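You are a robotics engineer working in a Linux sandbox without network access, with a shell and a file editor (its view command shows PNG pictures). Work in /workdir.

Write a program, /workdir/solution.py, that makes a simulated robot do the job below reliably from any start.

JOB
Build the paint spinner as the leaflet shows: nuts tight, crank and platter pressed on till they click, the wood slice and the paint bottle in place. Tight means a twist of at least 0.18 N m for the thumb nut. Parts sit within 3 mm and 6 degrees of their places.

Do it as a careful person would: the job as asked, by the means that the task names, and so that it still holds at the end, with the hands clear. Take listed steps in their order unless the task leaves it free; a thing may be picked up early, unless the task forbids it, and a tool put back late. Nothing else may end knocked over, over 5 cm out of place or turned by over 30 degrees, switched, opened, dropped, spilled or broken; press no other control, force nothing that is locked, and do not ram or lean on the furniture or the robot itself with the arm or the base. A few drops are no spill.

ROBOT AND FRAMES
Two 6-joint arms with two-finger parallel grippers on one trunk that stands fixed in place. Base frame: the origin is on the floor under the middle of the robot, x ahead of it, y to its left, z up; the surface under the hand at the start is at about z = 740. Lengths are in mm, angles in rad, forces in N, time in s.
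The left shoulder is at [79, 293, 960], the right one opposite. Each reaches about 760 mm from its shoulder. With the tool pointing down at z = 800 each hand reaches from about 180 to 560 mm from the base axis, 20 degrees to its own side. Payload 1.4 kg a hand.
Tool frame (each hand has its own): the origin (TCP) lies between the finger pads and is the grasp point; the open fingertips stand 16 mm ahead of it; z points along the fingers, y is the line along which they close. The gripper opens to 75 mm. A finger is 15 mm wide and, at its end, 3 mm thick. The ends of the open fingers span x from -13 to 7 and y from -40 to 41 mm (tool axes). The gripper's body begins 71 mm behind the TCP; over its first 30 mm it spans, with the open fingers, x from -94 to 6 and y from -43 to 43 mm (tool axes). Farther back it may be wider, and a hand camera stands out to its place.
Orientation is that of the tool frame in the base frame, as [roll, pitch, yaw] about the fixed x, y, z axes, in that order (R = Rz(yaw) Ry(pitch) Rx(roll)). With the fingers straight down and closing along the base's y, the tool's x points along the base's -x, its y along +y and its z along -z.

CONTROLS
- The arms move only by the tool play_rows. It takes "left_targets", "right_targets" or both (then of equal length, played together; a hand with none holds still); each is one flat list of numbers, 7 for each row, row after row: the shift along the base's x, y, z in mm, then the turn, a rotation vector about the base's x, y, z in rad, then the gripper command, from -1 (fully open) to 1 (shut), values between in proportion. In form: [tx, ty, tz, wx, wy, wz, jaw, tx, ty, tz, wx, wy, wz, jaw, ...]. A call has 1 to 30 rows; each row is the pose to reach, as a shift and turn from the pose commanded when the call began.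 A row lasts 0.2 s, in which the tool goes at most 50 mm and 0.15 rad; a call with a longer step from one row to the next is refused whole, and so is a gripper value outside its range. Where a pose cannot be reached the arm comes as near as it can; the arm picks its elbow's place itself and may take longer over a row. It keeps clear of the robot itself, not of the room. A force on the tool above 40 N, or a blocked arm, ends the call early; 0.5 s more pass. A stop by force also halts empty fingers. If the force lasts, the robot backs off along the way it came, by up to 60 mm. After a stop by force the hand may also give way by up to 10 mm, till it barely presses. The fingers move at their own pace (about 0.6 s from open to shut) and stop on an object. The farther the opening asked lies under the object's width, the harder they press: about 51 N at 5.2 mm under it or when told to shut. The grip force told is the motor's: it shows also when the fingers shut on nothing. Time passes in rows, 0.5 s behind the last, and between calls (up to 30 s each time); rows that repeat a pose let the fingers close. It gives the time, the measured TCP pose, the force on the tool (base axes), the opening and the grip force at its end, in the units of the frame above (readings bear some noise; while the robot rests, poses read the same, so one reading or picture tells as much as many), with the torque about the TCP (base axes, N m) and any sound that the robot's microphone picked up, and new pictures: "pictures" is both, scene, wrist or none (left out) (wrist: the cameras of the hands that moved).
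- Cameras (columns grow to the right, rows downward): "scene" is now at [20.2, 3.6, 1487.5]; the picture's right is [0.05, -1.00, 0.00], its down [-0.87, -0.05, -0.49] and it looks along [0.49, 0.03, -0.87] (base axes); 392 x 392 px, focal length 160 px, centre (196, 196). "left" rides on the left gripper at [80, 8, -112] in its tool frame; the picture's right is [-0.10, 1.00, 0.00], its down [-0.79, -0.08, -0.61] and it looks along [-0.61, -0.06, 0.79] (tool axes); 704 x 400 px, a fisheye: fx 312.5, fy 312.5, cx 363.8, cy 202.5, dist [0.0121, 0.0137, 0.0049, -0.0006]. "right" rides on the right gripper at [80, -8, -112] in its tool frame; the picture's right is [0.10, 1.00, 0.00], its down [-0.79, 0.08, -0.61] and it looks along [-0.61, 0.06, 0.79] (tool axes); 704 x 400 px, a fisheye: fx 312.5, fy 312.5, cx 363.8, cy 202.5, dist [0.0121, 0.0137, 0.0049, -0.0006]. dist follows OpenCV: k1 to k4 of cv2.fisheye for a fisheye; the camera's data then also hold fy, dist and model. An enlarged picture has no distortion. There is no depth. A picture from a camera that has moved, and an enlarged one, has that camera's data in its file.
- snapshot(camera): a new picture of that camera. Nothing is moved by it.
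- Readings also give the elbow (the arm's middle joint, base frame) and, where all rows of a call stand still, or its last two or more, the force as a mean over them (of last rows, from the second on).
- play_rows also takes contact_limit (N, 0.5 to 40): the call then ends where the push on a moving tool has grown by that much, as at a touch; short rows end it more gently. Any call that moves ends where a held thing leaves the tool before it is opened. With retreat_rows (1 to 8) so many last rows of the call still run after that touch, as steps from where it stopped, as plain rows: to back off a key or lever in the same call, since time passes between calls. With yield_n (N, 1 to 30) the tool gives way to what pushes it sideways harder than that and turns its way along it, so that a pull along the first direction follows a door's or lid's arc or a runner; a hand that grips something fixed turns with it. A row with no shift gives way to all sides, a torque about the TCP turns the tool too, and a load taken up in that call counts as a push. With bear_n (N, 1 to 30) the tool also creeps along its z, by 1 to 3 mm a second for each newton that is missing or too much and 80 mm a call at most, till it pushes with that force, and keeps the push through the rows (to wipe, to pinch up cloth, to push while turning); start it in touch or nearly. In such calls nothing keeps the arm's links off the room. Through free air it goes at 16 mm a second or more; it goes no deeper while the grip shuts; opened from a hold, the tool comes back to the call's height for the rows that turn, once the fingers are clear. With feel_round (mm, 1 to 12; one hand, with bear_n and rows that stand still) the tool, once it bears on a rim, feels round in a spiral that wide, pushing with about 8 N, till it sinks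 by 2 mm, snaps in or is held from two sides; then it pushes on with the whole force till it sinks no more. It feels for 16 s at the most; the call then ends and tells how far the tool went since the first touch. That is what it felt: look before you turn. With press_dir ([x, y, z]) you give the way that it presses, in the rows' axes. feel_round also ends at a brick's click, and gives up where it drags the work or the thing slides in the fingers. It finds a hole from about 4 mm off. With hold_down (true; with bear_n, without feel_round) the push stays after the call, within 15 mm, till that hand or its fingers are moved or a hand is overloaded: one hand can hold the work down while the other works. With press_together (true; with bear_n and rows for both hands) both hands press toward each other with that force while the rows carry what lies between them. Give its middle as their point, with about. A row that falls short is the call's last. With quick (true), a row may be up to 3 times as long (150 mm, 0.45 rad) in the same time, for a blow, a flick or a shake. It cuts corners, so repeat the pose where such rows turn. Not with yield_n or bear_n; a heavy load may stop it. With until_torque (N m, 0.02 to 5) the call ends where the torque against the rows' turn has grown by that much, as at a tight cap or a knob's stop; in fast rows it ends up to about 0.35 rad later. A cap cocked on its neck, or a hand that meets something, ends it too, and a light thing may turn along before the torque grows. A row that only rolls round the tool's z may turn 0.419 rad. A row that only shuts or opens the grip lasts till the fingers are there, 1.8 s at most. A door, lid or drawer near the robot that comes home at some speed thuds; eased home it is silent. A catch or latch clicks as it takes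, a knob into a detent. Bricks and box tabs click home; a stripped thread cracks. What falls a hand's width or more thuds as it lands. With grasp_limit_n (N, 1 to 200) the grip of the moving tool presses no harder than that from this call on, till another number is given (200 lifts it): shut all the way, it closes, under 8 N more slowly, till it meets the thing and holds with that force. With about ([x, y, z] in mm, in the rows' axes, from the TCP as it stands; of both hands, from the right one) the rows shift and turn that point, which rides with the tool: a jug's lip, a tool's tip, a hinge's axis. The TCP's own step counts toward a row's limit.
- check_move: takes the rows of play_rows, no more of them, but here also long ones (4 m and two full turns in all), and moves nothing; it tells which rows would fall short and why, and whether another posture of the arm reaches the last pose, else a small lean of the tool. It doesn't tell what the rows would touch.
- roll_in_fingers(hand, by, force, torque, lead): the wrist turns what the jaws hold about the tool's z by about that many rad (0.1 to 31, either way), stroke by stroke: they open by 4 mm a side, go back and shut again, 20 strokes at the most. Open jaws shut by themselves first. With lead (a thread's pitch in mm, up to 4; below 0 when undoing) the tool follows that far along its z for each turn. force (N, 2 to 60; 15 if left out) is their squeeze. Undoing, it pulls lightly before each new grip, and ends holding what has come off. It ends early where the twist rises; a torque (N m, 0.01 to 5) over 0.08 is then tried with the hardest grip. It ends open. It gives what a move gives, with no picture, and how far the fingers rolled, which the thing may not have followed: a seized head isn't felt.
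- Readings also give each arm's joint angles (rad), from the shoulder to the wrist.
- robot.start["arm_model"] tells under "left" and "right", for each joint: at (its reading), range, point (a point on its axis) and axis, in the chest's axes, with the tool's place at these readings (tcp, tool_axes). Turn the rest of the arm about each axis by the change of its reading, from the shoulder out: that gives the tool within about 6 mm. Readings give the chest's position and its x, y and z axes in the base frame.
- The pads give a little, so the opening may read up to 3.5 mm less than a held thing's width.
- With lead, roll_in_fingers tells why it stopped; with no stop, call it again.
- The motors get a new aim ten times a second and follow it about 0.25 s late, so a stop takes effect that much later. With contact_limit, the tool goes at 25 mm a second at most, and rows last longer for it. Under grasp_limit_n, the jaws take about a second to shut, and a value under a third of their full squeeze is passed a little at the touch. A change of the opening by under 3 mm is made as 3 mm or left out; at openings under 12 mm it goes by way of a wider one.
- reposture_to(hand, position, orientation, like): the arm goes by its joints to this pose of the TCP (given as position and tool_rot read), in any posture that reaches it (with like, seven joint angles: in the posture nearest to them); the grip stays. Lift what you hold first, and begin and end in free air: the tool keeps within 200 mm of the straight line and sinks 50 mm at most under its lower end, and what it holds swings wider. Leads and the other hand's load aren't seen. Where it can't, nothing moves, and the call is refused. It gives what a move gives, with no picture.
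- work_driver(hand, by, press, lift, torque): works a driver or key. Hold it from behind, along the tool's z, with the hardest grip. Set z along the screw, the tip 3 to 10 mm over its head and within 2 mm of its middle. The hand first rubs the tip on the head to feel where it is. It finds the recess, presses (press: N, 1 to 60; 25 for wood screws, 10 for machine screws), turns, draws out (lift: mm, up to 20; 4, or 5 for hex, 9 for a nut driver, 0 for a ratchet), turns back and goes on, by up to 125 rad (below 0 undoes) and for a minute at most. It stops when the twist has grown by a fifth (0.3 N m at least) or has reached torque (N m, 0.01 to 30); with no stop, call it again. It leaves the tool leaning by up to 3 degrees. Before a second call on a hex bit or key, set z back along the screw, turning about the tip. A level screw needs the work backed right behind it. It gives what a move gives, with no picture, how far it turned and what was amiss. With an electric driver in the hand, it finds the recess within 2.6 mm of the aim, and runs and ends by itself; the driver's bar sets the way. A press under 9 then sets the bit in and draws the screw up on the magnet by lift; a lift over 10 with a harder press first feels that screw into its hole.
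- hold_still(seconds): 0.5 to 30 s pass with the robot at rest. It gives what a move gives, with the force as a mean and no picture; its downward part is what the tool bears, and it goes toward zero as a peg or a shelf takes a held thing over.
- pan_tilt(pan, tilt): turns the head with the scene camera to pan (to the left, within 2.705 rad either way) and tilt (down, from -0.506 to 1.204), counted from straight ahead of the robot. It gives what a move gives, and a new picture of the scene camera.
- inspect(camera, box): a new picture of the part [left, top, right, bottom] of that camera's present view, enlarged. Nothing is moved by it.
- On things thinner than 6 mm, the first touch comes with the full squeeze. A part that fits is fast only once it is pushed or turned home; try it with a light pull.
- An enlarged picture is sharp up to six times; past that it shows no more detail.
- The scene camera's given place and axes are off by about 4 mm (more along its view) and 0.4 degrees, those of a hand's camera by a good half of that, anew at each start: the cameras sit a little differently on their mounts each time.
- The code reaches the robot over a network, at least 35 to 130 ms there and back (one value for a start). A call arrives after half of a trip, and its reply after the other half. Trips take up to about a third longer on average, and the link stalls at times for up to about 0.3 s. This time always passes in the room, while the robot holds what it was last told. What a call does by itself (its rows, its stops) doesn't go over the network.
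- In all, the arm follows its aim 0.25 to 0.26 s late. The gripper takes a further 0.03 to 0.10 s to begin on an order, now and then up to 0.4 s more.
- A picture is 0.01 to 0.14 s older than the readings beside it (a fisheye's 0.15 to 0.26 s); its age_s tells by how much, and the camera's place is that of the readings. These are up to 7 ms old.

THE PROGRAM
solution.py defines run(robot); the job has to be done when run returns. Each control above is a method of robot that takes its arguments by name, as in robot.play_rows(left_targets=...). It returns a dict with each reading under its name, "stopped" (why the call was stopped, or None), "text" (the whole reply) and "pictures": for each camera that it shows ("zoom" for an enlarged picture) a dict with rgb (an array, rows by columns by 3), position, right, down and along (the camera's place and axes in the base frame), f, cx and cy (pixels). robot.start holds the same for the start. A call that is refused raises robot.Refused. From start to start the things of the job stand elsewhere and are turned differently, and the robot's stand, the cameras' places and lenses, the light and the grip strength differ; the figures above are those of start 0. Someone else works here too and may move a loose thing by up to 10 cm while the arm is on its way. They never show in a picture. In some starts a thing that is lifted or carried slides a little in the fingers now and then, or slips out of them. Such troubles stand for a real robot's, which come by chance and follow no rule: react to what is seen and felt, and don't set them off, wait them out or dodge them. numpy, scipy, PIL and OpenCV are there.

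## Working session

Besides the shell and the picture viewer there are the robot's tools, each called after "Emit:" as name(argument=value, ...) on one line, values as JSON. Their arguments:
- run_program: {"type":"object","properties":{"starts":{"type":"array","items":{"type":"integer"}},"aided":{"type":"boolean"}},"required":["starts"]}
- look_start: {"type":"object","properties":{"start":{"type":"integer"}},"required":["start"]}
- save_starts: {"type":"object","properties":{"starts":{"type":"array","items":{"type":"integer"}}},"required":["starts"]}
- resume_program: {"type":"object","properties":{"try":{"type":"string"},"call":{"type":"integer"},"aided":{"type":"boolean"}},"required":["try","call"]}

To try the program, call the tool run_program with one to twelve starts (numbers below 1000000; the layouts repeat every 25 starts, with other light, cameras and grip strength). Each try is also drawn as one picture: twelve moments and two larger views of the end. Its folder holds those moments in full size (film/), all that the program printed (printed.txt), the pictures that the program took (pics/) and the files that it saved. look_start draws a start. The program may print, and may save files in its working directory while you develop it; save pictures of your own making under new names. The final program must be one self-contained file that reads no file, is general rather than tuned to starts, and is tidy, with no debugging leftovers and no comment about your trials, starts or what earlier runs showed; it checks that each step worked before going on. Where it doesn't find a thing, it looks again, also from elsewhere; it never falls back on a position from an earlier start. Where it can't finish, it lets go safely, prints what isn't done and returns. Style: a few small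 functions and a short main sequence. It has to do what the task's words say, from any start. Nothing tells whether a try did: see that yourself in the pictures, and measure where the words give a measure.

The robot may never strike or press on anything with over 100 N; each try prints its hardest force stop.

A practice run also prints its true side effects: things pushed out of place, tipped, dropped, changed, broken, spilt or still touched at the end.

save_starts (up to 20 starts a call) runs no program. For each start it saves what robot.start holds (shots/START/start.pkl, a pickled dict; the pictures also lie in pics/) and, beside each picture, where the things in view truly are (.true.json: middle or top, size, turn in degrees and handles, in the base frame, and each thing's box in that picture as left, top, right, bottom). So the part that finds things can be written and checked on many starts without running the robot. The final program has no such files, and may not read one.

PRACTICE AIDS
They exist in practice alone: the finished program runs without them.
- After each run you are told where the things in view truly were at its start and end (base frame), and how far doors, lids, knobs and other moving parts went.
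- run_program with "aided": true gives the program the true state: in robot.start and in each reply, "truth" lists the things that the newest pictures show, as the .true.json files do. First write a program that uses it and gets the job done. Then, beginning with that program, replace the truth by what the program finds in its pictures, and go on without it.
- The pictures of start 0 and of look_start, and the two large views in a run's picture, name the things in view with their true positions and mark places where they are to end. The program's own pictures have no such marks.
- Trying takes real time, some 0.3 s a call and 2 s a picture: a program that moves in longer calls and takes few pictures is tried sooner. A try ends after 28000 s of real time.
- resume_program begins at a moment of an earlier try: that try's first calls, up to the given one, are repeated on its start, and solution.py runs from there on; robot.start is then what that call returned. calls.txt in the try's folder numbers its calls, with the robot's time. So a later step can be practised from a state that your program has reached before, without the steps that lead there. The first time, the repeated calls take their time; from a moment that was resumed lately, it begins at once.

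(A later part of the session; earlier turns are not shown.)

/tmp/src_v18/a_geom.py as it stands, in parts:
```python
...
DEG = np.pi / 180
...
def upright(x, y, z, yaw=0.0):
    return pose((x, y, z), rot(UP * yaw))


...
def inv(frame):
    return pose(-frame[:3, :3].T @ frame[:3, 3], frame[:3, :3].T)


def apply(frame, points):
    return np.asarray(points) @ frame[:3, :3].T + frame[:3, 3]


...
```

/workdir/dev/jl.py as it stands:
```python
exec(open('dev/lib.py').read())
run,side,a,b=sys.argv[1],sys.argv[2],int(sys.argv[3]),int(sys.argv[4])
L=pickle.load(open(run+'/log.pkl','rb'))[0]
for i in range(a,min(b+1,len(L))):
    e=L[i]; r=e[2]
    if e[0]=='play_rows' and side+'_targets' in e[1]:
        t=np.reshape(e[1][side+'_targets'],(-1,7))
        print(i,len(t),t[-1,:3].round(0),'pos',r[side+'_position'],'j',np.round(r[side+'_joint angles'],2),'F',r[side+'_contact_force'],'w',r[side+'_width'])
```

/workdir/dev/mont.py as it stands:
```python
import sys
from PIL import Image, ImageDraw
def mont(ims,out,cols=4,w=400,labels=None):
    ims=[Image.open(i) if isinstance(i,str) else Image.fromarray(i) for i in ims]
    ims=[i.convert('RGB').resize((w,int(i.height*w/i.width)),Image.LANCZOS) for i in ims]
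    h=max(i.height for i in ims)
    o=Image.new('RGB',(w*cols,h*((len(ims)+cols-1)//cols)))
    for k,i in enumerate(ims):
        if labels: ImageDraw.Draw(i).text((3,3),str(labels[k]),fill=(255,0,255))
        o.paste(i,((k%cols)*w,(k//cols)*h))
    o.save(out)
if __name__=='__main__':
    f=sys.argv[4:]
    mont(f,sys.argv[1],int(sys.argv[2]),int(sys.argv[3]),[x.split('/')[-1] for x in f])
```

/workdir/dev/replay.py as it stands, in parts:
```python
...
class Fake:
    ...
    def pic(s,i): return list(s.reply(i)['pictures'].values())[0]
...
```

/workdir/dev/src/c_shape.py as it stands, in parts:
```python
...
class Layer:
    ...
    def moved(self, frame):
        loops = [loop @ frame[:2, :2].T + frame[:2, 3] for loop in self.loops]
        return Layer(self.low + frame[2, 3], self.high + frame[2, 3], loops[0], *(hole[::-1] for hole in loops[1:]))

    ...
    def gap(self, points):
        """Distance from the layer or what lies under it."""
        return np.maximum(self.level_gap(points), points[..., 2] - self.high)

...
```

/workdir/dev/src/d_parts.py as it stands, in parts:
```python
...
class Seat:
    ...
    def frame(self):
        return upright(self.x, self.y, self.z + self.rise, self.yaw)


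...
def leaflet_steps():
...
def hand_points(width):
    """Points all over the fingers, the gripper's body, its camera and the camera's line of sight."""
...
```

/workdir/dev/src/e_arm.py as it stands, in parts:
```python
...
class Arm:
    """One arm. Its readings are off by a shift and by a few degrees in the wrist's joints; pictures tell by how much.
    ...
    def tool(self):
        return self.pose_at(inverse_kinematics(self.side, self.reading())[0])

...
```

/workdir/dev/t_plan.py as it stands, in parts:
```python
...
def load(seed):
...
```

```bash
cd /workdir; python3 - <<'E'
import pickle,glob,collections,re
for r in sorted(glob.glob('runs/02*'))+sorted(glob.glob('runs/01[5-9]*')):
    try: L=pickle.load(open(r+'/log.pkl','rb'))[0]
    except Exception as e: print(r,e); continue
    for i,e in enumerate(L):
        if e[0]=='play_rows':
            for l in e[2].get('text','').split('\n'):
                if 'out of reach' in l: sd=l.split()[0]; print(r[5:],i,len(e[1][sd+'_targets'])//7,l.replace('hand out of reach, approached as far as the arm can',''),e[2][sd+'_position'],e[2][sd+'_joint angles'],[k for k in e[2] if 'reach' in k or 'short' in k])
E
```

```text
020_start130 1006 17 right : row 9 (row 9: the arm would meet the robot's body; short by 7.0 mm and 0.017 rad) [212.5, -327.2, 882.6] [-0.236, -0.168, 0.0, 2.382, 0.967, 1.557, 0.157] ['right hand out of reach, approached as far as the arm can']
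020_start130 1010 3 right : row 1 (row 1: the arm would meet the robot's body; short by 6.0 mm and 0.017 rad) [212.4, -327.2, 882.6] [-0.236, -0.168, 0.0, 2.384, 0.967, 1.557, 0.157] ['right hand out of reach, approached as far as the arm can']
020_start130 1018 12 right : row 9 (row 9: the arm would meet the robot's body; short by 8.0 mm and 0.0 rad) [221.3, -324.2, 843.6] [-0.124, -0.033, 0.0, 2.445, 0.782, 1.576, -0.072] ['right hand out of reach, approached as far as the arm can']
020_start130 1022 3 right : row 1 (row 1: the arm would meet the robot's body; short by 11.0 mm and 0.017 rad) [221.2, -324.1, 843.6] [-0.124, -0.033, 0.0, 2.445, 0.782, 1.576, -0.072] ['right hand out of reach, approached as far as the arm can']
020_start130 1032 16 right : row 3 (row 3: joint 4 at its end (1 is at the shoulder); short by 22.0 mm and 0.017 rad) [224.0, -523.7, 1006.8] [-0.827, 0.227, 0.0, 1.484, 1.529, 1.571, -0.764] ['right hand out of reach, approached as far as the arm can']
020_start130 1044 12 right : row 1 (row 1: joint 4 at its end (1 is at the shoulder); short by 8.0 mm and 0.105 rad) [224.9, -525.0, 1006.9] [-0.826, 0.229, 0.0, 1.48, 1.527, 1.573, -0.78] ['right hand out of reach, approached as far as the arm can']
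020_start130 1071 16 right : row 5 (row 5: joint 4 at its end (1 is at the shoulder); short by 20.0 mm and 0.017 rad) [220.6, -531.8, 973.1] [-0.77, 0.374, 0.0, 1.496, 1.527, 1.73, -0.71] ['right hand out of reach, approached as far as the arm can']
020_start130 1083 12 right : row 1 (row 1: joint 4 at its end (1 is at the shoulder); short by 3.0 mm and 0.052 rad) [222.9, -534.3, 973.2] [-0.752, 0.379, 0.0, 1.496, 1.529, 1.749, -0.775] ['right hand out of reach, approached as far as the arm can']
020_start149 466 3 right : row 2 (row 2: joint 4 at its end (1 is at the shoulder); short by 5.0 mm and 0.0 rad) [426.1, -19.7, 827.5] [0.714, 1.204, 0.0, 0.572, 1.478, 1.55, -0.777] ['right hand out of reach, approached as far as the arm can']
020_start149 481 2 right : row 1 (row 1: joint 4 at its end (1 is at the shoulder); short by 7.0 mm and 0.017 rad) [428.4, -17.9, 833.7] [0.719, 1.197, 0.0, 0.56, 1.48, 1.574, -0.761] ['right hand out of reach, approached as far as the arm can']
020_start149 498 3 right : row 1 (row 1: joint 4 at its end (1 is at the shoulder); short by 5.0 mm and 0.0 rad) [438.8, -10.6, 837.2] [0.716, 1.211, 0.0, 0.508, 1.466, 1.566, -0.764] ['right hand out of reach, approached as far as the arm can']
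020_start149 503 3 right : row 1 (row 1: joint 4 at its end (1 is at the shoulder); short by 6.0 mm and 0.0 rad) [429.7, -19.1, 825.6] [0.714, 1.22, 0.0, 0.55, 1.477, 1.564, -0.766] ['right hand out of reach, approached as far as the arm can']
020_start149 542 4 right : row 3 (row 3: joint 4 at its end (1 is at the shoulder); short by 6.0 mm and 0.0 rad) [435.8, -14.5, 835.8] [0.707, 1.203, 0.0, 0.531, 1.47, 1.552, -0.773] ['right hand out of reach, approached as far as the arm can']
020_start149 606 3 right : row 2 (row 2: joint 4 at its end (1 is at the shoulder); short by 4.0 mm and 0.017 rad) [436.3, -13.8, 828.6] [0.707, 1.225, 0.0, 0.518, 1.468, 1.546, -0.777] ['right hand out of reach, approached as far as the arm can']
020_start149 618 5 right : row 3 (row 3: joint 4 at its end (1 is at the shoulder); short by 4.0 mm and 0.0 rad) [436.3, -12.7, 830.2] [0.709, 1.218, 0.0, 0.522, 1.466, 1.546, -0.778] ['right hand out of reach, approached as far as the arm can']
020_start149 639 19 right : row 2 (row 2: joint 4 at its end (1 is at the shoulder); short by 11.0 mm and 0.0 rad) [440.5, -5.8, 846.5] [0.719, 1.197, 0.0, 0.492, 1.468, 1.562, -0.764] ['right hand out of reach, approached as far as the arm can']
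020_start149 644 18 right : row 1 (row 1: joint 4 at its end (1 is at the shoulder); short by 27.0 mm and 0.105 rad) [440.5, -0.9, 849.6] [0.726, 1.194, 0.0, 0.489, 1.463, 1.562, -0.763] ['right hand out of reach, approached as far as the arm can']
020_start149 645 13 right : row 2 (row 2: joint 4 at its end (1 is at the shoulder); short by 9.0 mm and 0.0 rad) [455.7, 15.4, 821.9] [0.73, 1.299, 0.0, 0.382, 1.41, 1.557, -0.766] ['right hand out of reach, approached as far as the arm can']
020_start149 658 21 right : row 11 (row 11: joint 4 at its end (1 is at the shoulder); short by 20.0 mm and 0.07 rad) [470.4, -40.2, 811.1] [0.693, 1.323, 0.0, 0.426, 1.45, 1.772, -0.737] ['right hand out of reach, approached as far as the arm can']
020_start149 663 20 right : row 1 (row 1: joint 4 at its end (1 is at the shoulder); short by 24.0 mm and 0.105 rad) [475.0, -27.3, 793.9] [0.707, 1.375, 0.0, 0.384, 1.41, 1.766, -0.768] ['right hand out of reach, approached as far as the arm can']
020_start149 677 12 right : row 9 (row 9: the arm would meet the robot's body; short by 27.0 mm and 0.087 rad) [236.2, -390.5, 768.9] [-0.452, 0.164, 0.0, 2.613, 0.218, 1.569, -0.108] ['right hand out of reach, approached as far as the arm can']
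020_start149 682 6 right : row 1 (row 1: the arm would meet the robot's body; short by 43.0 mm and 0.14 rad) [235.8, -390.0, 768.5] [-0.45, 0.166, 0.0, 2.613, 0.22, 1.567, -0.11] ['right hand out of reach, approached as far as the arm can']
020_start149 892 11 right : row 6 (row 6: joint 4 at its end (1 is at the shoulder); short by 12.0 mm and 0.07 rad) [500.4, -361.2, 819.5] [-0.037, 1.194, 0.0, 0.658, 1.518, 1.614, -1.047] ['right hand out of reach, approached as far as the arm can']
020_start149 998 12 right : row 9 (row 9: joint 4 at its end (1 is at the shoulder); short by 6.0 mm and 0.017 rad) [454.7, -83.7, 852.9] [0.51, 1.121, 0.0, 0.628, 1.496, 1.429, -0.681] ['right hand out of reach, approached as far as the arm can']
020_start149 1003 7 right : row 1 (row 1: joint 4 at its end (1 is at the shoulder); short by 36.0 mm and 0.087 rad) [452.4, -84.9, 850.4] [0.511, 1.124, 0.0, 0.635, 1.501, 1.429, -0.682] ['right hand out of reach, approached as far as the arm can']
020_start149 1004 12 right : row 1 (row 1: joint 4 at its end (1 is at the shoulder); short by 8.0 mm and 0.017 rad) [458.2, -81.6, 840.8] [0.51, 1.161, 0.0, 0.597, 1.491, 1.429, -0.681] ['right hand out of reach, approached as far as the arm can']
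020_start149 1017 11 right : row 11 (row 11: joint 4 at its end (1 is at the shoulder); short by 12.0 mm and 0.035 rad) [478.1, -72.6, 809.8] [0.548, 1.286, 0.0, 0.468, 1.461, 1.534, -0.75] ['right hand out of reach, approached as far as the arm can']
020_start149 1018 11 right : row 1 (row 1: joint 4 at its end (1 is at the shoulder); short by 28.0 mm and 0.105 rad) [487.2, -66.7, 802.0] [0.55, 1.318, 0.0, 0.431, 1.433, 1.534, -0.757] ['right hand out of reach, approached as far as the arm can']
020_start149 1023 7 right : row 1 (row 1: joint 4 at its end (1 is at the shoulder); short by 34.0 mm and 0.105 rad) [490.9, -61.2, 801.4] [0.553, 1.333, 0.0, 0.396, 1.428, 1.531, -0.759] ['right hand out of reach, approached as far as the arm can']
016_start20 263 4 left : row 3 (row 3: joint 4 at its end (1 is at the shoulder); short by 4.0 mm and 0.017 rad) [440.7, 37.2, 831.5] [0.597, 1.246, 0.0, 0.468, 1.489, 1.559, 0.023] ['left hand out of reach, approached as far as the arm can']
```

```bash
cd /workdir; awk '/CHECKPOINT 15/{f=1} f' runs/020_start139/notes.txt | grep -v "  fix" | cut -c1-170 | head -100
```

```text
 996 CHECKPOINT 15 resume call 996
 996 CARRY paint bottle right 0.00 False [ 340.9 -229.7] [320. -60.] 8.54
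1000   see paint bottle [ 0.6  0.5 -0.3] 3.89 ev0.54 0.77
1001   settle [ 1.7 -0.4 -1.2] [-0.3 -0.1  0.1] [1.  1.7 4. ] [ 0.2 -0.2 -0.2]
1005   see paint bottle [ 0.2 -0.  -0.2] -2.21 ev0.46 0.83
1006   settle [ 1.6 -0.4 -1.6] [-0.2 -0.2 -0. ] [1.  1.7 4. ] [ 0.2 -0.2 -0.2]
1007  width 26.90 16.60 [-0.3, 0.4, 1.9]
1010   see paint bottle [-0.4  1.5 -0.1] 0.66 ev0.47 0.79
1010  picked [-1.5  0.3  0.9] [ 0.3 -0.  -0.7]
1014   grasp [-0.1 -0.   0.3] [0.  0.1 0.1] 0.79 26.90
1015   settle [ 1.7  0.1 -0.8] [-0.1 -0.2  0. ] [1.  1.7 4. ] [ 0.2 -0.2 -0.2]
1021   see paint bottle [-0.8 -0.6 -0.2] -2.29 ev0.55 0.81
1021 CARRY paint bottle left 0.00 True [317.6 -60.2] [488.4 188.7] 2.35
1027   see paint bottle [ 0.3 -0.8 -0.2] 0.42 ev0.66 0.78
1028   settle [ 0.9 -0.1 -0.2] [-0.4  0.   0.2] [ 0.9 -0.5  1.3] [-0.1 -0.1  0. ]
1032   see paint bottle [-0.   0.2 -0.2] 0.13 ev0.52 0.77
1033   settle [ 0.5  0.2 -0.4] [-0.2  0.1  0.1] [ 0.9 -0.5  1.3] [-0.1 -0.1  0. ]
1034  width 26.90 15.50 [1.0, -1.8, 3.4]
1037   see paint bottle [-0.5 -0.3 -0. ] -2.78 ev0.52 0.75
1037  picked [-0.6 -0.1 -0.8] [ 0.  -0.2  3. ]
1042   grasp [-0.1  0.2 -0.3] [-0.4 -0.4  0.2] 0.47 26.60
1042   see base [-0.3  0.3  0.2] -0.19 ev0.78 0.67
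1042  hover [-2.4 -4.  23.6] [-0.3 -0.4  0. ]
1043   settle [ 0.   3.1 -4. ] [ 0.4  0.2 -0.1] [ 0.9 -0.5  1.3] [-0.1 -0.1  0. ]
1044   settle [ 0.2  2.1 -3.9] [ 0.5  0.1 -0.1] [0.9 0.2 0.5] [-0.1 -0.1 -0. ]
1045   settle [ 0.2  2.1 -3.8] [ 0.5  0.1 -0.1] [ 1.   0.6 -0.3] [ 0. -0. -0.]
1046   settle [-0.1  2.  -3.8] [ 0.4 -0.  -0.1] [ 1.  1. -1.] [ 0.1  0.  -0. ]
1049   grasp [-0.2  0.   0.5] [-0.  -0.4  0. ] 0.45 26.60
1049   see base [-0.   0.1 -0. ] 0.02 ev0.77 0.66
1049  hover [-1.6 -3.3 10.6] [-0.6 -0.   0.1]
1050   settle [-0.3  3.  -3.5] [ 0.5 -0.   0.2] [ 1.   1.4 -1.8] [ 0.2  0.  -0.1]
1051   settle [-0.   2.7 -3.3] [0.6 0.  0.2] [ 0.9  2.  -2.5] [ 0.3 -0.  -0. ]
1052   settle [-0.   2.7 -3.2] [0.6 0.1 0.2] [ 0.9  2.5 -3.2] [ 0.4 -0.   0. ]
1053   settle [-0.3  2.6 -3.3] [0.7 0.1 0.1] [ 0.9  3.1 -3.8] [0.6 0.  0.1]
1056   grasp [-0.1 -0.1  0.5] [ 0.   0.1 -0.1] 0.50 26.60
1056   see base [-0. -0.  0.] -0.00 ev0.78 0.67
1056  hover [-0.7 -3.   9.9] [-0.6  0.4 -0. ]
1057   settle [-0.7  2.2 -3. ] [ 0.7 -0.1  0. ] [ 0.8  3.6 -4.5] [0.7 0.  0.1]
1058   settle [-0.6  2.  -3. ] [ 0.7  0.4 -0.1] [ 0.7  4.  -5.1] [0.8 0.  0.1]
1059   settle [-1.   1.9 -2.7] [ 0.6 -0.1 -0. ] [ 0.5  4.4 -5.7] [1.  0.1 0.1]
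1060   settle [-1.3  1.5 -2.9] [ 0.5  0.4 -0.1] [ 0.3  4.8 -6.2] [1.1 0.1 0.1]
1063   grasp [-0.5 -0.   1.2] [-0.   0.5  0. ] 0.42 26.60
1063   see base [-0. -0.  0.] -0.02 ev0.77 0.66
1063  hover [ 0.9 -2.3  8.6] [-0.7  0.5  0.2]
1064   settle [-1.2  1.9 -1.9] [ 0.8  0.2 -0. ] [ 0.1  5.1 -6.8] [1.2 0.1 0. ]
1065   settle [-1.1  1.4 -1.5] [ 0.6  0.4 -0.1] [-0.2  5.5 -7.2] [1.4 0.2 0. ]
1066   settle [-1.6 -1.  -0.3] [-0.7  0.1 -0. ] [-0.4  5.8 -7.5] [1.5 0.3 0. ]
1067   settle [-0.9 -0.9  3.6] [-0.4  0.3 -0.1] [-0.7  5.6 -7.5] [1.3 0.3 0. ]
1068   sink [0.3 0.7 8.5] [1.1, -0.3, 6.6]
1069   sink [-0.2 -0.2  7.9] [0.6, -0.8, 11.3]
1071   circled [ 1.  -0.4  8.8] [4.0, -0.4, 6.5]
1076   grasp [ 1.   0.1 -1.6] [-0.  0. -0.] 0.53 26.60
1076   see base [-0.  -0.   0.1] -0.02 ev0.78 0.65
1076  hover [ 0.7  6.  14.1] [ 1.4 -0.2  0.3]
1077   settle [ 2.3 -4.5 -2.5] [-1.2 -0.5 -0. ] [-0.9  5.4 -6.8] [ 1.3  0.3 -0. ]
1078   settle [ 2.9 -3.3 -2.5] [-1.  -0.4 -0. ] [-0.4  4.5 -7.3] [ 0.9  0.3 -0. ]
1079   settle [ 2.1 -2.9 -2.6] [-1.  -0.6  0.1] [ 0.2  3.8 -7.8] [ 0.7  0.2 -0. ]
1080   settle [ 2.4 -3.  -2.4] [-0.8 -0.7  0. ] [ 0.6  3.3 -8.3] [ 0.5  0.1 -0. ]
1083   grasp [-0.1  0.1  0.5] [-0.2  0.1  0. ] 0.53 26.60
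1083   see base [-0.   0.1 -0. ] 0.00 ev0.78 0.65
1083  hover [-0.1  6.1  9.6] [1.4 0.3 0.1]
1084   settle [ 2.3 -4.1 -3.1] [-1.  -0.3 -0. ] [ 1.1  2.7 -8.8] [ 0.3 -0.1 -0. ]
1085   settle [ 2.2 -3.9 -2.7] [-0.9 -0.3 -0.1] [ 1.6  1.9 -9.4] [ 0.1 -0.1 -0. ]
1086   settle [ 2.  -3.9 -2.7] [-0.9 -0.3 -0.1] [  2.    1.1 -10. ] [-0.1 -0.2 -0. ]
1087   settle [ 2.  -3.7 -2.7] [-0.8 -0.6 -0.1] [  2.4   0.3 -10.5] [-0.2 -0.3 -0. ]
1090   grasp [ 0.1  0.  -0.4] [-0. -0.  0.] 0.53 26.60
1090   see base [-0. -0. -0.] 0.01 ev0.77 0.65
1090  hover [-0.1  5.3 10. ] [1.  0.1 0.1]
1091   settle [ 1.3 -3.  -2.6] [-0.6 -0.3 -0. ] [  2.8  -0.4 -11. ] [-0.4 -0.4 -0.1]
1092   settle [ 1.4 -2.9 -2.3] [-0.6 -0.3 -0. ] [  3.   -1.  -11.6] [-0.5 -0.4 -0.1]
1093   settle [ 1.3 -2.6 -2.3] [-0.6 -0.3 -0. ] [  3.3  -1.6 -12. ] [-0.6 -0.5 -0.1]
1094   settle [ 1.2 -2.5 -2.4] [-0.6 -0.3 -0. ] [  3.6  -2.1 -12.5] [-0.8 -0.6 -0.1]
1097   grasp [ 0.2  0.6 -0.8] [-0.7 -0.4  0.4] 0.44 26.60
1097   see base [0. 0. 0.] 0.00 ev0.76 0.65
1097  hover [-0.4  3.9 10.3] [ 1.2 -0.2 -0.3]
1098   settle [ 1.4 -2.6 -3. ] [-0.5 -0.4 -0. ] [  3.8  -2.6 -13. ] [-0.9 -0.6 -0.1]
1099   settle [ 1.4 -2.2 -2.9] [-0.3 -0.4 -0.1] [  4.1  -3.1 -13.6] [-1.  -0.7 -0.1]
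1100   settle [ 1.4 -2.  -2.9] [-0.3 -0.4  0. ] [  4.4  -3.5 -14.1] [-1.  -0.8 -0.1]
1101   settle [ 1.3 -1.2 -2.7] [-0.1 -0.3  0. ] [  4.7  -3.9 -14.7] [-1.1 -0.9 -0.1]
1102   sink [ 0.2 -1.2  9.3] [-2.3, 1.4, 10.6]
1103   peck [ 0.8 -0.8 10.5] [0.5, 0.6, 2.1]
1104   sink [ 0.4 -1.2  9.2] [1.7, 1.3, 13.1]
1105   peck [ 0.9 -0.2 10.6] [-1.2, 1.7, 0.8]
1106   sink [ 0.7 -1.   9. ] [0.6, 1.0, 13.4]
1108   circled [ 0.6 -1.3  9.4] [3.2, 1.3, 9.6]
1113   grasp [ 0.   0.2 -0.5] [-0.3 -0.3 -0.4] 0.44 26.60
1113   see base [ 0.1 -0.1 -0.1] 0.03 ev0.78 0.66
1113  hover [ 2.7 -7.5  9.7] [-1.  -0.6  0.4]
1114   settle [-5.   4.6 -2.2] [ 1.3  0.8 -0. ] [  5.   -4.2 -15.3] [-1.1 -0.9 -0.1]
1115   settle [-4.8  4.5 -2.5] [1.2 1.2 0.1] [  3.9  -3.3 -15.7] [-0.7 -0.8 -0.1]
1116   settle [-4.6  4.1 -2. ] [1.2 1.2 0.1] [  3.   -2.4 -16.2] [-0.3 -0.4 -0.1]
1117   settle [-4.8  3.7 -1.7] [ 1.1  1.  -0. ] [  2.   -1.6 -16.6] [ 0.1  0.  -0.1]
1120   grasp [ 0.1  0.  -0.2] [-0.2  0.2 -0.3] 0.44 26.60
1120   see base [-0.  -0.1  0. ] -0.02 ev0.78 0.67
1120  hover [ 2.3 -7.6  9.8] [-1.5 -0.3  0.2]
1121   settle [-4.6  4.6 -2.8] [ 1.2  0.9 -0. ] [  1.1  -0.8 -17. ] [ 0.4  0.2 -0.1]
1122   settle [-4.5  5.  -2.7] [ 1.2  0.9 -0. ] [  0.1   0.1 -17.5] [ 0.8  0.4 -0.1]
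1123   settle [-4.6  4.3 -2.8] [ 1.2  0.9 -0. ] [ -0.8   1.1 -18.1] [ 1.1  0.6 -0.1]
1124   settle [-4.5  4.5 -2.8] [ 1.2  0.9 -0.2] [ -1.7   2.  -18.6] [ 1.5  0.7 -0.1]
1127   grasp [-0.1  0.1  0.7] [-0.3  0.9 -0.1] 0.45 26.60
```

```bash
cd /workdir; grep -n "CARRY\|SETBACK" runs/020_start142/notes.txt | cut -c1-150; awk '/CHECKPOINT 7/{f=1} f' runs/020_start142/notes.txt | grep -v "  fix" | cut -c1-170 | head -40; awk '/CHECKPOINT 2/{f=1} f' runs/020_start133/notes.txt | cut -c1-170 | head -24
```

```text
4:  13 CARRY cover right 10.00 False [474.7 -47.6] [ 520. -540.] 10.15
20:  40 CARRY washer left 10.00 False [549.4  86.1] [520. 240.] 7.40
36:  67 CARRY base right 30.00 False [595.7 -98.4] [465.7 -38.4] 2.40
60: 115 CARRY washer left 0.00 True [398.3 256.2] [466.3  15. ] 1.85
100: 158 CARRY washer left 0.00 True [517.1 239.5] [463.9 -51.8] 2.53
127: 189 CARRY washer left 37.00 True [714.5 310.5] [462.4 -93.8] 9.93
156: 222 CARRY large gear left 42.00 False [714.1 199.9] [520. 240.] 9.59
172: 247 CARRY large gear left 0.00 True [538.3 237.1] [466.4  14. ] 1.71
201: 280 CARRY medium gear left 0.00 True [515.3 395.6] [463.8 -51.9] 2.68
232: 315 CARRY small gear left 20.00 True [463.7 138.5] [462. -94.] 3.71
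262: 349 CARRY sleeve left 12.00 True [614.2 275.1] [468.7  76.7] 4.35
264: 351 SETBACK stopped in row 10 (left hand): the force on the tool passed its limit at 40 N (the readings are from after the stop); the commanded p
270: 365 CARRY sleeve left 20.00 True [614.3 275. ] [468.4  76.7] 4.40
328: 402 CARRY sleeve left 55.00 False [757.   88.9] [ 420. -240.] 16.62
343: 413 SETBACK the fingers missed the sleeve
350: 428 SETBACK no arm can take the sleeve there
353: 439 SETBACK no arm can take the sleeve there
356: 450 SETBACK no arm can take the sleeve there
359: 461 SETBACK no arm can take the sleeve there
362: 472 SETBACK no arm can take the sleeve there
365: 483 SETBACK no arm can take the sleeve there
 402 CHECKPOINT 7 resume call 402
 402 CARRY sleeve left 55.00 False [757.   88.9] [ 420. -240.] 16.62
 403   TEXT stops so far: 1, the hardest at 40 N
 404   TEXT stops so far: 1, the hardest at 40 N
 406   see sleeve [ 0.5  0.1 -0. ] 2.28 ev0.64 0.79
 407   TEXT stops so far: 1, the hardest at 40 N
 407   settle [ 1.5  1.  -0.4] [ 0.2 -0.2  0.4] [ 1.4 -0.4 -9.2] [ 0.1 -0.3 -0.2]
 408   TEXT stops so far: 1, the hardest at 40 N
 409   TEXT stops so far: 1, the hardest at 40 N
 411   see sleeve [-0.4 -0.4  0.1] -2.45 ev0.52 0.81
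 412   TEXT stops so far: 1, the hardest at 40 N
 412   settle [ 1.8 -0.6 -1.4] [-0.  -0.1  0. ] [ 1.4 -0.4 -9.2] [ 0.1 -0.3 -0.2]
 413   TEXT stops so far: 1, the hardest at 40 N
 413  width 0.00 43.20 [-3.8, 1.6, 0.0]
 413 SETBACK the fingers missed the sleeve
 413 RETRY 2
 414   TEXT stops so far: 1, the hardest at 40 N
 415   TEXT stops so far: 1, the hardest at 40 N
 416   TEXT stops so far: 1, the hardest at 40 N
 417   TEXT stops so far: 1, the hardest at 40 N
 428 survey 11 [458.9 -45. ] -92.07
 428 SETBACK no arm can take the sleeve there
 428 RETRY 3
 439 survey 11 [458.9 -45. ] -92.08
 439 SETBACK no arm can take the sleeve there
 439 RETRY 4
 450 survey 11 [458.9 -45. ] -92.08
 450 SETBACK no arm can take the sleeve there
 450 RETRY 5
 461 survey 11 [458.9 -45. ] -92.08
 461 SETBACK no arm can take the sleeve there
 461 RETRY 6
 472 survey 11 [458.9 -45. ] -92.07
 472 SETBACK no arm can take the sleeve there
 472 RETRY 7
 483 survey 11 [458.9 -45. ] -92.08
 483 SETBACK no arm can take the sleeve there
 494 survey 11 [458.9 -45. ] -92.08
 149 CHECKPOINT 2 resume call 149
 149 CARRY washer left 50.00 False [738.4 472.6] [380. 540.] 15.54
 152   fix 152 ((298), 308) [ 9.2 -1.  -3.1] [ 3.2  0.5 -0.5]
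 153   see washer [0.  0.1 0.1] 0.43 ev0.56 0.84
 154   settle [0.8 1.1 5.5] [ 0.1 -0.3  0. ] [ 1.2 -0.2  0.7] [-0.  -0.2 -0. ]
 157   fix 157 ((136), 136) [ 7.8 -0.4 -2.7] [ 3.4  0.  -0.7]
 158   see washer [ 0.  -0.4 -0.1] -1.07 ev0.40 0.85
 159   settle [-3.9 -0.2 -3.9] [-0.2  0.8 -0. ] [ 1.2 -0.2  0.7] [-0.  -0.2 -0. ]
 160   settle [-2.   0.7 -1.7] [-0.1  0.4 -0. ] [ 0.4 -0.3 -0. ] [-0. -0. -0.]
 161  width 0.00 35.30 [5.6, 1.4, -0.7]
 161 SETBACK the fingers missed the washer
 161 RETRY 2
 175 survey 16 [450.1  92.2] -105.01
 175 SETBACK no arm can take the washer there
 175 RETRY 3
 186 survey 16 [450.1  92.2] -105.01
 186 SETBACK no arm can take the washer there
 186 RETRY 4
 197 survey 16 [450.1  92.2] -105.02
 197 SETBACK no arm can take the washer there
 197 RETRY 5
 208 survey 16 [450.1  92.2] -105.01
 208 SETBACK no arm can take the washer there
 208 RETRY 6
```

```bash
cd /workdir; awk '$1>=1127' runs/020_start139/notes.txt | grep -v "  fix\|settle" | cut -c1-170 | head -60; cat > dev/pics.py <<'E'
exec(open('dev/lib.py').read())
F=Fake(sys.argv[1]); calls=[int(c) for c in sys.argv[2].split(',')]; cols=int(sys.argv[3]) if len(sys.argv)>3 else 2
mont([F.pic(c)['rgb'] for c in calls],'/tmp/o.png',cols,min(704,1400//cols),calls)
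E
python3 dev/pics.py runs/020_start139 1041,1048,1062,1096; python3 dev/jl.py runs/020_start139 left 1038 1072
```

```text
1127   grasp [-0.1  0.1  0.7] [-0.3  0.9 -0.1] 0.45 26.60
1127   see base [0. 0. 0.] -0.00 ev0.78 0.66
1127  hover [ 2.2 -7.5  9. ] [-1.1  0.6  0.2]
1134   grasp [-0.7 -0.2  2. ] [ 0.  1. -0.] 0.42 26.60
1134   see base [-0. -0. -0.] -0.03 ev0.77 0.66
1134  hover [ 3.3 -6.9  7. ] [-1.2  0.5  0.2]
1139   sink [ 5.8 -1.5 17.5] [-1.2, 0.0, 13.3]
1140   peck [ 4.3 -1.2 18.7] [3.5, -1.3, 6.1]
1141   sink [ 5.  -0.8 17.2] [1.1, -0.2, 13.7]
1142   peck [ 3.2 -0.9 18.6] [5.1, -0.2, 6.0]
1143   sink [ 4.3 -0.8 17. ] [-0.1, 0.6, 12.4]
1145   circled [ 3.  -0.7 17. ] [0.6, -1.0, 9.2]
1150   grasp [ 0.2  0.1 -0.2] [-0.2 -0.   0.2] 0.35 26.60
1150 SETBACK the paint bottle is not in the hand as it was
1150 RETRY 2
1155   grasp [ 1.5 -1.6  3.9] [ 1.5  4.7 -0.6] 0.48 26.60
1165   see paint bottle [-0.2  1.8 -0.9] 0.61 ev0.50 0.69
1178 survey 3 [437.1  80.5] 85.80
1178 CARRY paint bottle left 12.00 True [311.  -55.6] [488.2 189. ] 3.40
1183   see paint bottle [ 0.2  0.3 -0.3] 1.96 ev0.61 0.78
1190   see paint bottle [ 0.1 -0.1 -0.3] 1.41 ev0.54 0.78
1193  width 26.90 16.90 [1.3, -1.0, 1.6]
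1196   see paint bottle [ 0.1 -1.2 -0. ] -1.02 ev0.51 0.76
1196  picked [-0.1 -0.2 -0.4] [-0.6 -0.1  0.7]
1197   TEXT stopped in row 6 (left hand): the held thing left the tool; the commanded pose is now the measured one
1197 SETBACK stopped in row 6 (left hand): the held thing left the tool; the commanded pose is now the measured one
1197 RETRY 3
1211 survey 2 [437.1  80.5] 85.80
1211 WORK point to push on left 0.00 0.97
1215   see base [ 0.2 -0.2 -0.9] -0.01 ev0.76 0.73
1215  SEATED paint bottle [ 0.2 -0.   5.3] 1.74 0.07 0.03
1215 SETBACK no paint bottle is to be seen
1215 RETRY 4
1229 survey 2 [437.1  80.5] 85.80
1229 WORK point to push on left 0.00 0.95
1233   see base [ 0.2 -0.1 -0.8] -0.03 ev0.75 0.71
1233  SEATED paint bottle [0.3 0.  6.4] 0.31 0.07 0.05
1233 SETBACK no paint bottle is to be seen
1233 RETRY 5
1247 survey 2 [437.1  80.5] 85.80
1247 WORK point to push on left 0.00 0.95
1251   see base [ 0.3 -0.2 -0.9] -0.00 ev0.75 0.72
1251  SEATED paint bottle [ 0.2 -0.   2.6] 0.51 0.18 0.06
1251 SETBACK no paint bottle is to be seen
1251 RETRY 6
1265 survey 2 [437.1  80.5] 85.80
1265 WORK point to push on left 0.00 0.96
1269   see base [ 0.2 -0.1 -0.8] -0.03 ev0.75 0.72
1269  SEATED paint bottle [0.4 0.3 9.1] 0.81 0.16 0.08
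1269 SETBACK no paint bottle is to be seen
1269 RETRY 7
1283 survey 2 [437.1  80.5] 85.80
1283 WORK point to push on left 0.00 0.96
1287   see base [ 0.2 -0.1 -0.9] -0.03 ev0.75 0.71
1287  SEATED paint bottle [ 0.3 -0.   6.7] 1.09 0.43 0.04
1287 SETBACK no paint bottle is to be seen
1301 survey 2 [437.1  80.5] 85.80
1038 12 [ 95. 131. 126.] pos [404.5, 72.6, 900.0] j [0.54 0.8  0.   1.03 1.34 1.55 0.3 ] F [1.6, -1.0, -0.4] w 26.6
1039 11 [ 76. 114. -86.] pos [483.1, 186.5, 825.9] j [0.19 0.92 0.   1.12 1.12 1.54 0.68] F [-1.2, 0.6, -0.8] w 26.6
1043 4 [ -0.   5. -17.] pos [484.0, 187.9, 813.2] j [0.18 0.94 0.   1.13 1.09 1.54 0.68] F [0.0, -0.6, 2.8] w 26.6
1044 2 [ 0.  2. -1.] pos [483.9, 188.9, 813.1] j [0.18 0.94 0.   1.13 1.09 1.54 0.68] F [-0.6, -0.3, 3.4] w 26.6
1045 2 [ 1.  0. -0.] pos [483.9, 188.9, 813.0] j [0.18 0.94 0.   1.13 1.09 1.54 0.68] F [-2.5, -0.2, 2.6] w 26.6
1046 2 [ 1.  0. -0.] pos [484.2, 189.0, 813.0] j [0.18 0.94 0.   1.13 1.1  1.54 0.68] F [-2.0, -1.1, 2.3] w 26.6
1050 2 [3. 1. 2.] pos [484.8, 189.2, 812.9] j [0.18 0.95 0.   1.11 1.11 1.54 0.67] F [-4.0, 0.5, 3.5] w 26.6
1051 2 [-5.  1. -4.] pos [484.5, 189.5, 812.7] j [0.18 0.95 0.   1.11 1.11 1.53 0.67] F [-1.0, -0.1, 4.1] w 26.6
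1052 2 [ 0.  0. -1.] pos [484.5, 189.5, 812.6] j [0.18 0.95 0.   1.11 1.11 1.53 0.67] F [-0.1, -0.2, 4.0] w 26.6
1053 2 [ 0.  0. -1.] pos [484.8, 189.6, 812.7] j [0.18 0.95 0.   1.12 1.11 1.53 0.67] F [1.2, 0.0, 3.5] w 26.6
1057 2 [1. 0. 3.] pos [484.9, 189.9, 812.8] j [0.18 0.95 0.   1.12 1.1  1.53 0.67] F [0.9, -0.9, 5.3] w 26.6
1058 2 [1. 0. 2.] pos [484.8, 190.1, 812.7] j [0.18 0.94 0.   1.13 1.09 1.54 0.67] F [2.4, -0.3, 4.7] w 26.6
1059 2 [ 1.  0. -2.] pos [485.2, 190.2, 812.5] j [0.18 0.95 0.   1.11 1.11 1.54 0.67] F [-2.0, 0.2, 1.8] w 26.6
1060 2 [0. 0. 5.] pos [485.5, 190.6, 812.6] j [0.18 0.94 0.   1.13 1.09 1.54 0.67] F [1.9, -0.3, 2.7] w 26.6
1064 2 [-1. -3.  2.] pos [484.8, 189.7, 812.9] j [0.18 0.93 0.   1.14 1.08 1.54 0.67] F [2.1, -0.5, 3.5] w 26.6
1065 2 [-2.  1. -6.] pos [484.7, 190.2, 812.4] j [0.18 0.93 0.   1.15 1.07 1.54 0.67] F [-1.3, -0.6, 2.0] w 26.6
1066 2 [ 1.  0. -2.] pos [485.2, 192.6, 811.3] j [0.18 0.94 0.   1.13 1.09 1.56 0.67] F [-3.2, -1.2, 2.3] w 26.6
1067 2 [ 0. -1.  7.] pos [484.5, 192.5, 807.3] j [0.18 0.94 0.   1.16 1.06 1.56 0.67] F [2.1, -0.6, -0.2] w 26.6
1068 6 [ -4.   1. -27.] pos [483.8, 192.1, 800.5] j [0.18 0.95 0.   1.16 1.05 1.56 0.67] F [1.1, -0.3, 6.6] w 26.6
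1069 4 [-0.  0. -7.] pos [483.4, 191.3, 799.9] j [0.18 0.95 0.   1.17 1.05 1.56 0.67] F [0.6, -0.8, 11.3] w 26.6
1070 13 [ 1. -4.  6.] pos [483.1, 190.9, 800.2] j [0.18 0.94 0.   1.18 1.03 1.55 0.67] F [-2.2, 1.2, 6.5] w 26.6
1071 12 [4. 3. 7.] pos [484.3, 191.2, 800.7] j [0.18 0.94 0.   1.17 1.04 1.56 0.67] F [4.0, -0.4, 6.5] w 26.6
1072 5 [ 3. -1. 30.] pos [483.8, 192.7, 806.7] j [0.18 0.94 0.   1.15 1.08 1.56 0.67] F [2.0, -1.3, -2.3] w 26.6
```

View /tmp/o.png

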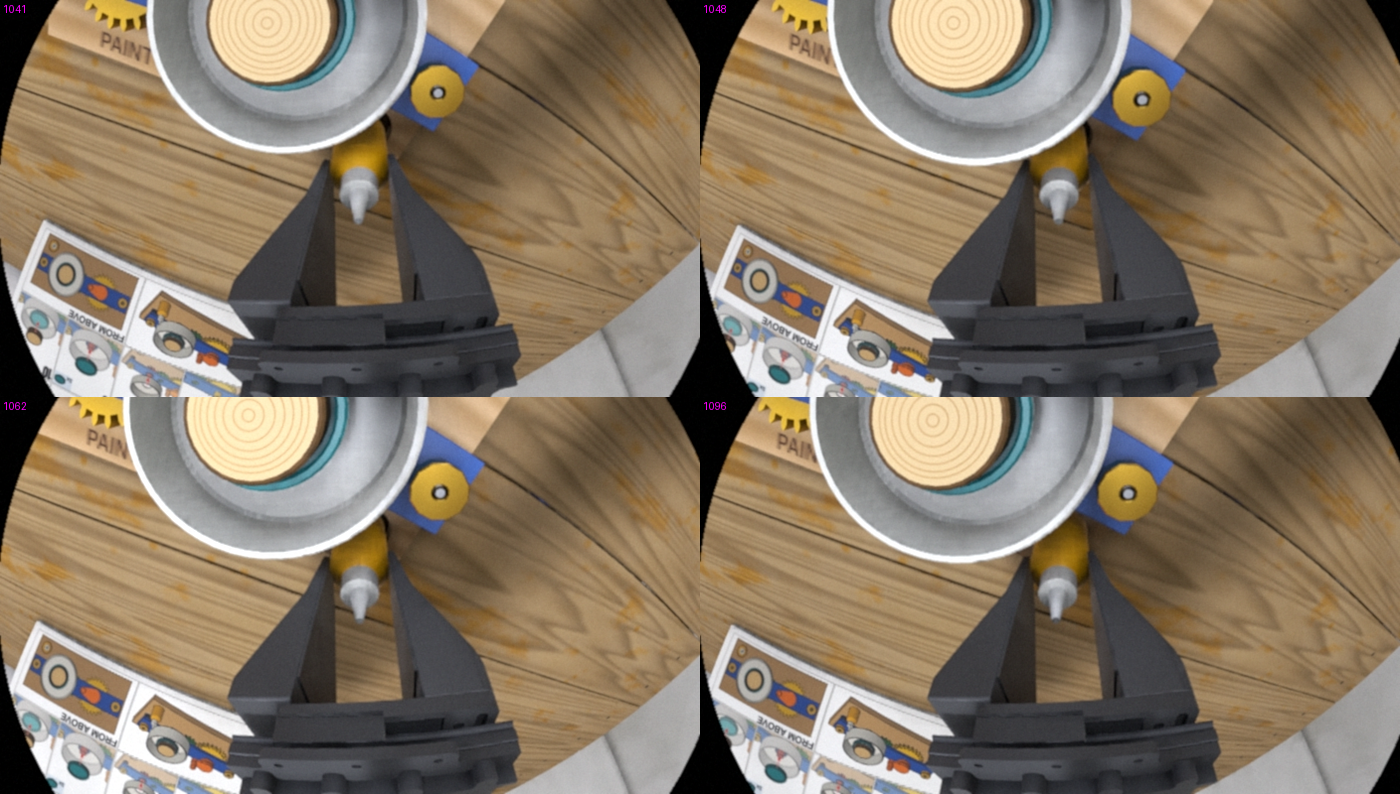

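```bash
cd /workdir; grep "^104[18] \|^1062 \|^1096 " runs/020_start139/notes.txt; cat > /tmp/t.py <<'E'
exec(open('dev/lib.py').read())
import re
run='runs/020_start139'; F=Fake(run)
def tool_at(call,fixcall,side):
    l=[l for l in open(run+'/notes.txt') if re.match(r'\s*%d\s+fix'%fixcall,l)][0]
    v=[float(x) for x in re.findall(r'-?\d+\.\d*',l)]
    a=Arm.__new__(Arm); a.side=side; a.slip=np.array(v[:3]); a.twist=np.r_[0,0,0,np.array(v[3:6])*DEG]
    class B: state=F.log[call][2]
    a.bench=B; return a.tool()
base=upright(437.1,80.5,740,85.8*DEG)
steps=leaflet_steps()
for s in steps: s.rise=0
for call,fx in (1046,1048),(1060,1062),(1067,1062),(1069,1062),(1087,1089),(1104,1096),(1124,1126),(1141,1133):
    T=inv(base)@tool_at(call,fx,'left')
    g=apply(inv(T),[[48.5,5,83]])[0]
    P=apply(T,hand_points(26.6)); 
    print(call,T[:3,3],'guard centre in tool',g,[(s.kind.name[:5],round(min(l.moved(s.frame()).gap(P).min() for l in s.kind.shape.layers),1)) for s in steps[8:15]])
E
python3 /tmp/t.py
```

```text
1041   fix 1041 ((328), 337) [-2.5 -3.2  1.2] [-1.3  0.8  0.8]
1048   fix 1048 ((297), 308) [-3.2 -3.6  1.6] [-1.4  0.6  0.9]
1062   fix 1062 ((318), 330) [-2.8 -3.3  1.5] [-1.3  0.5  0.8]
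1096   fix 1096 ((308), 316) [-2.6 -0.9  2.1] [-1.3  0.9  1.2]
1046 [108.35 -42.46  73.37] guard centre in tool [ 72.69 -24.04  -8.13] [('cover', np.float64(12.6)), ('thumb', np.float64(30.7)), ('thumb', np.float64(18.5)), ('crank', np.float64(26.5)), ('splas', np.float64(10.7)), ('platt', np.float64(26.4)), ('wood ', np.float64(25.8))]
1060 [110.21 -43.54  73.01] guard centre in tool [ 74.57 -25.07  -8.6 ] [('cover', np.float64(13.5)), ('thumb', np.float64(31.3)), ('thumb', np.float64(19.8)), ('crank', np.float64(26.9)), ('splas', np.float64(12.3)), ('platt', np.float64(26.9)), ('wood ', np.float64(26.3))]
1067 [112.01 -42.42  67.75] guard centre in tool [ 74.43 -27.17 -15.4 ] [('cover', np.float64(12.2)), ('thumb', np.float64(29.8)), ('thumb', np.float64(18.0)), ('crank', np.float64(25.6)), ('splas', np.float64(12.2)), ('platt', np.float64(25.6)), ('wood ', np.float64(24.6))]
1069 [110.73 -41.41  60.33] guard centre in tool [ 72.88 -26.94 -22.42] [('cover', np.float64(10.2)), ('thumb', np.float64(28.4)), ('thumb', np.float64(15.8)), ('crank', np.float64(22.5)), ('splas', np.float64(10.0)), ('platt', np.float64(23.1)), ('wood ', np.float64(23.2))]
1087 [115.58 -39.82  72.97] guard centre in tool [ 74.28 -31.43 -10.23] [('cover', np.float64(10.2)), ('thumb', np.float64(29.0)), ('thumb', np.float64(16.5)), ('crank', np.float64(24.8)), ('splas', np.float64(12.3)), ('platt', np.float64(25.3)), ('wood ', np.float64(24.5))]
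1104 [111.04 -43.02  59.41] guard centre in tool [ 74.87 -26.37 -21.75] [('cover', np.float64(11.5)), ('thumb', np.float64(29.3)), ('thumb', np.float64(17.2)), ('crank', np.float64(23.3)), ('splas', np.float64(11.7)), ('platt', np.float64(24.9)), ('wood ', np.float64(23.6))]
1124 [107.28 -47.54  71.18] guard centre in tool [ 76.15 -21.41  -9.9 ] [('cover', np.float64(17.0)), ('thumb', np.float64(32.4)), ('thumb', np.float64(20.0)), ('crank', np.float64(28.3)), ('splas', np.float64(13.6)), ('platt', np.float64(28.1)), ('wood ', np.float64(27.8))]
1141 [110.51 -44.75  69.15] guard centre in tool [ 74.79 -26.01 -15.56] [('cover', np.float64(14.5)), ('thumb', np.float64(30.5)), ('thumb', np.float64(19.5)), ('crank', np.float64(25.4)), ('splas', np.float64(12.0)), ('platt', np.float64(26.0)), ('wood ', np.float64(24.6))]
```

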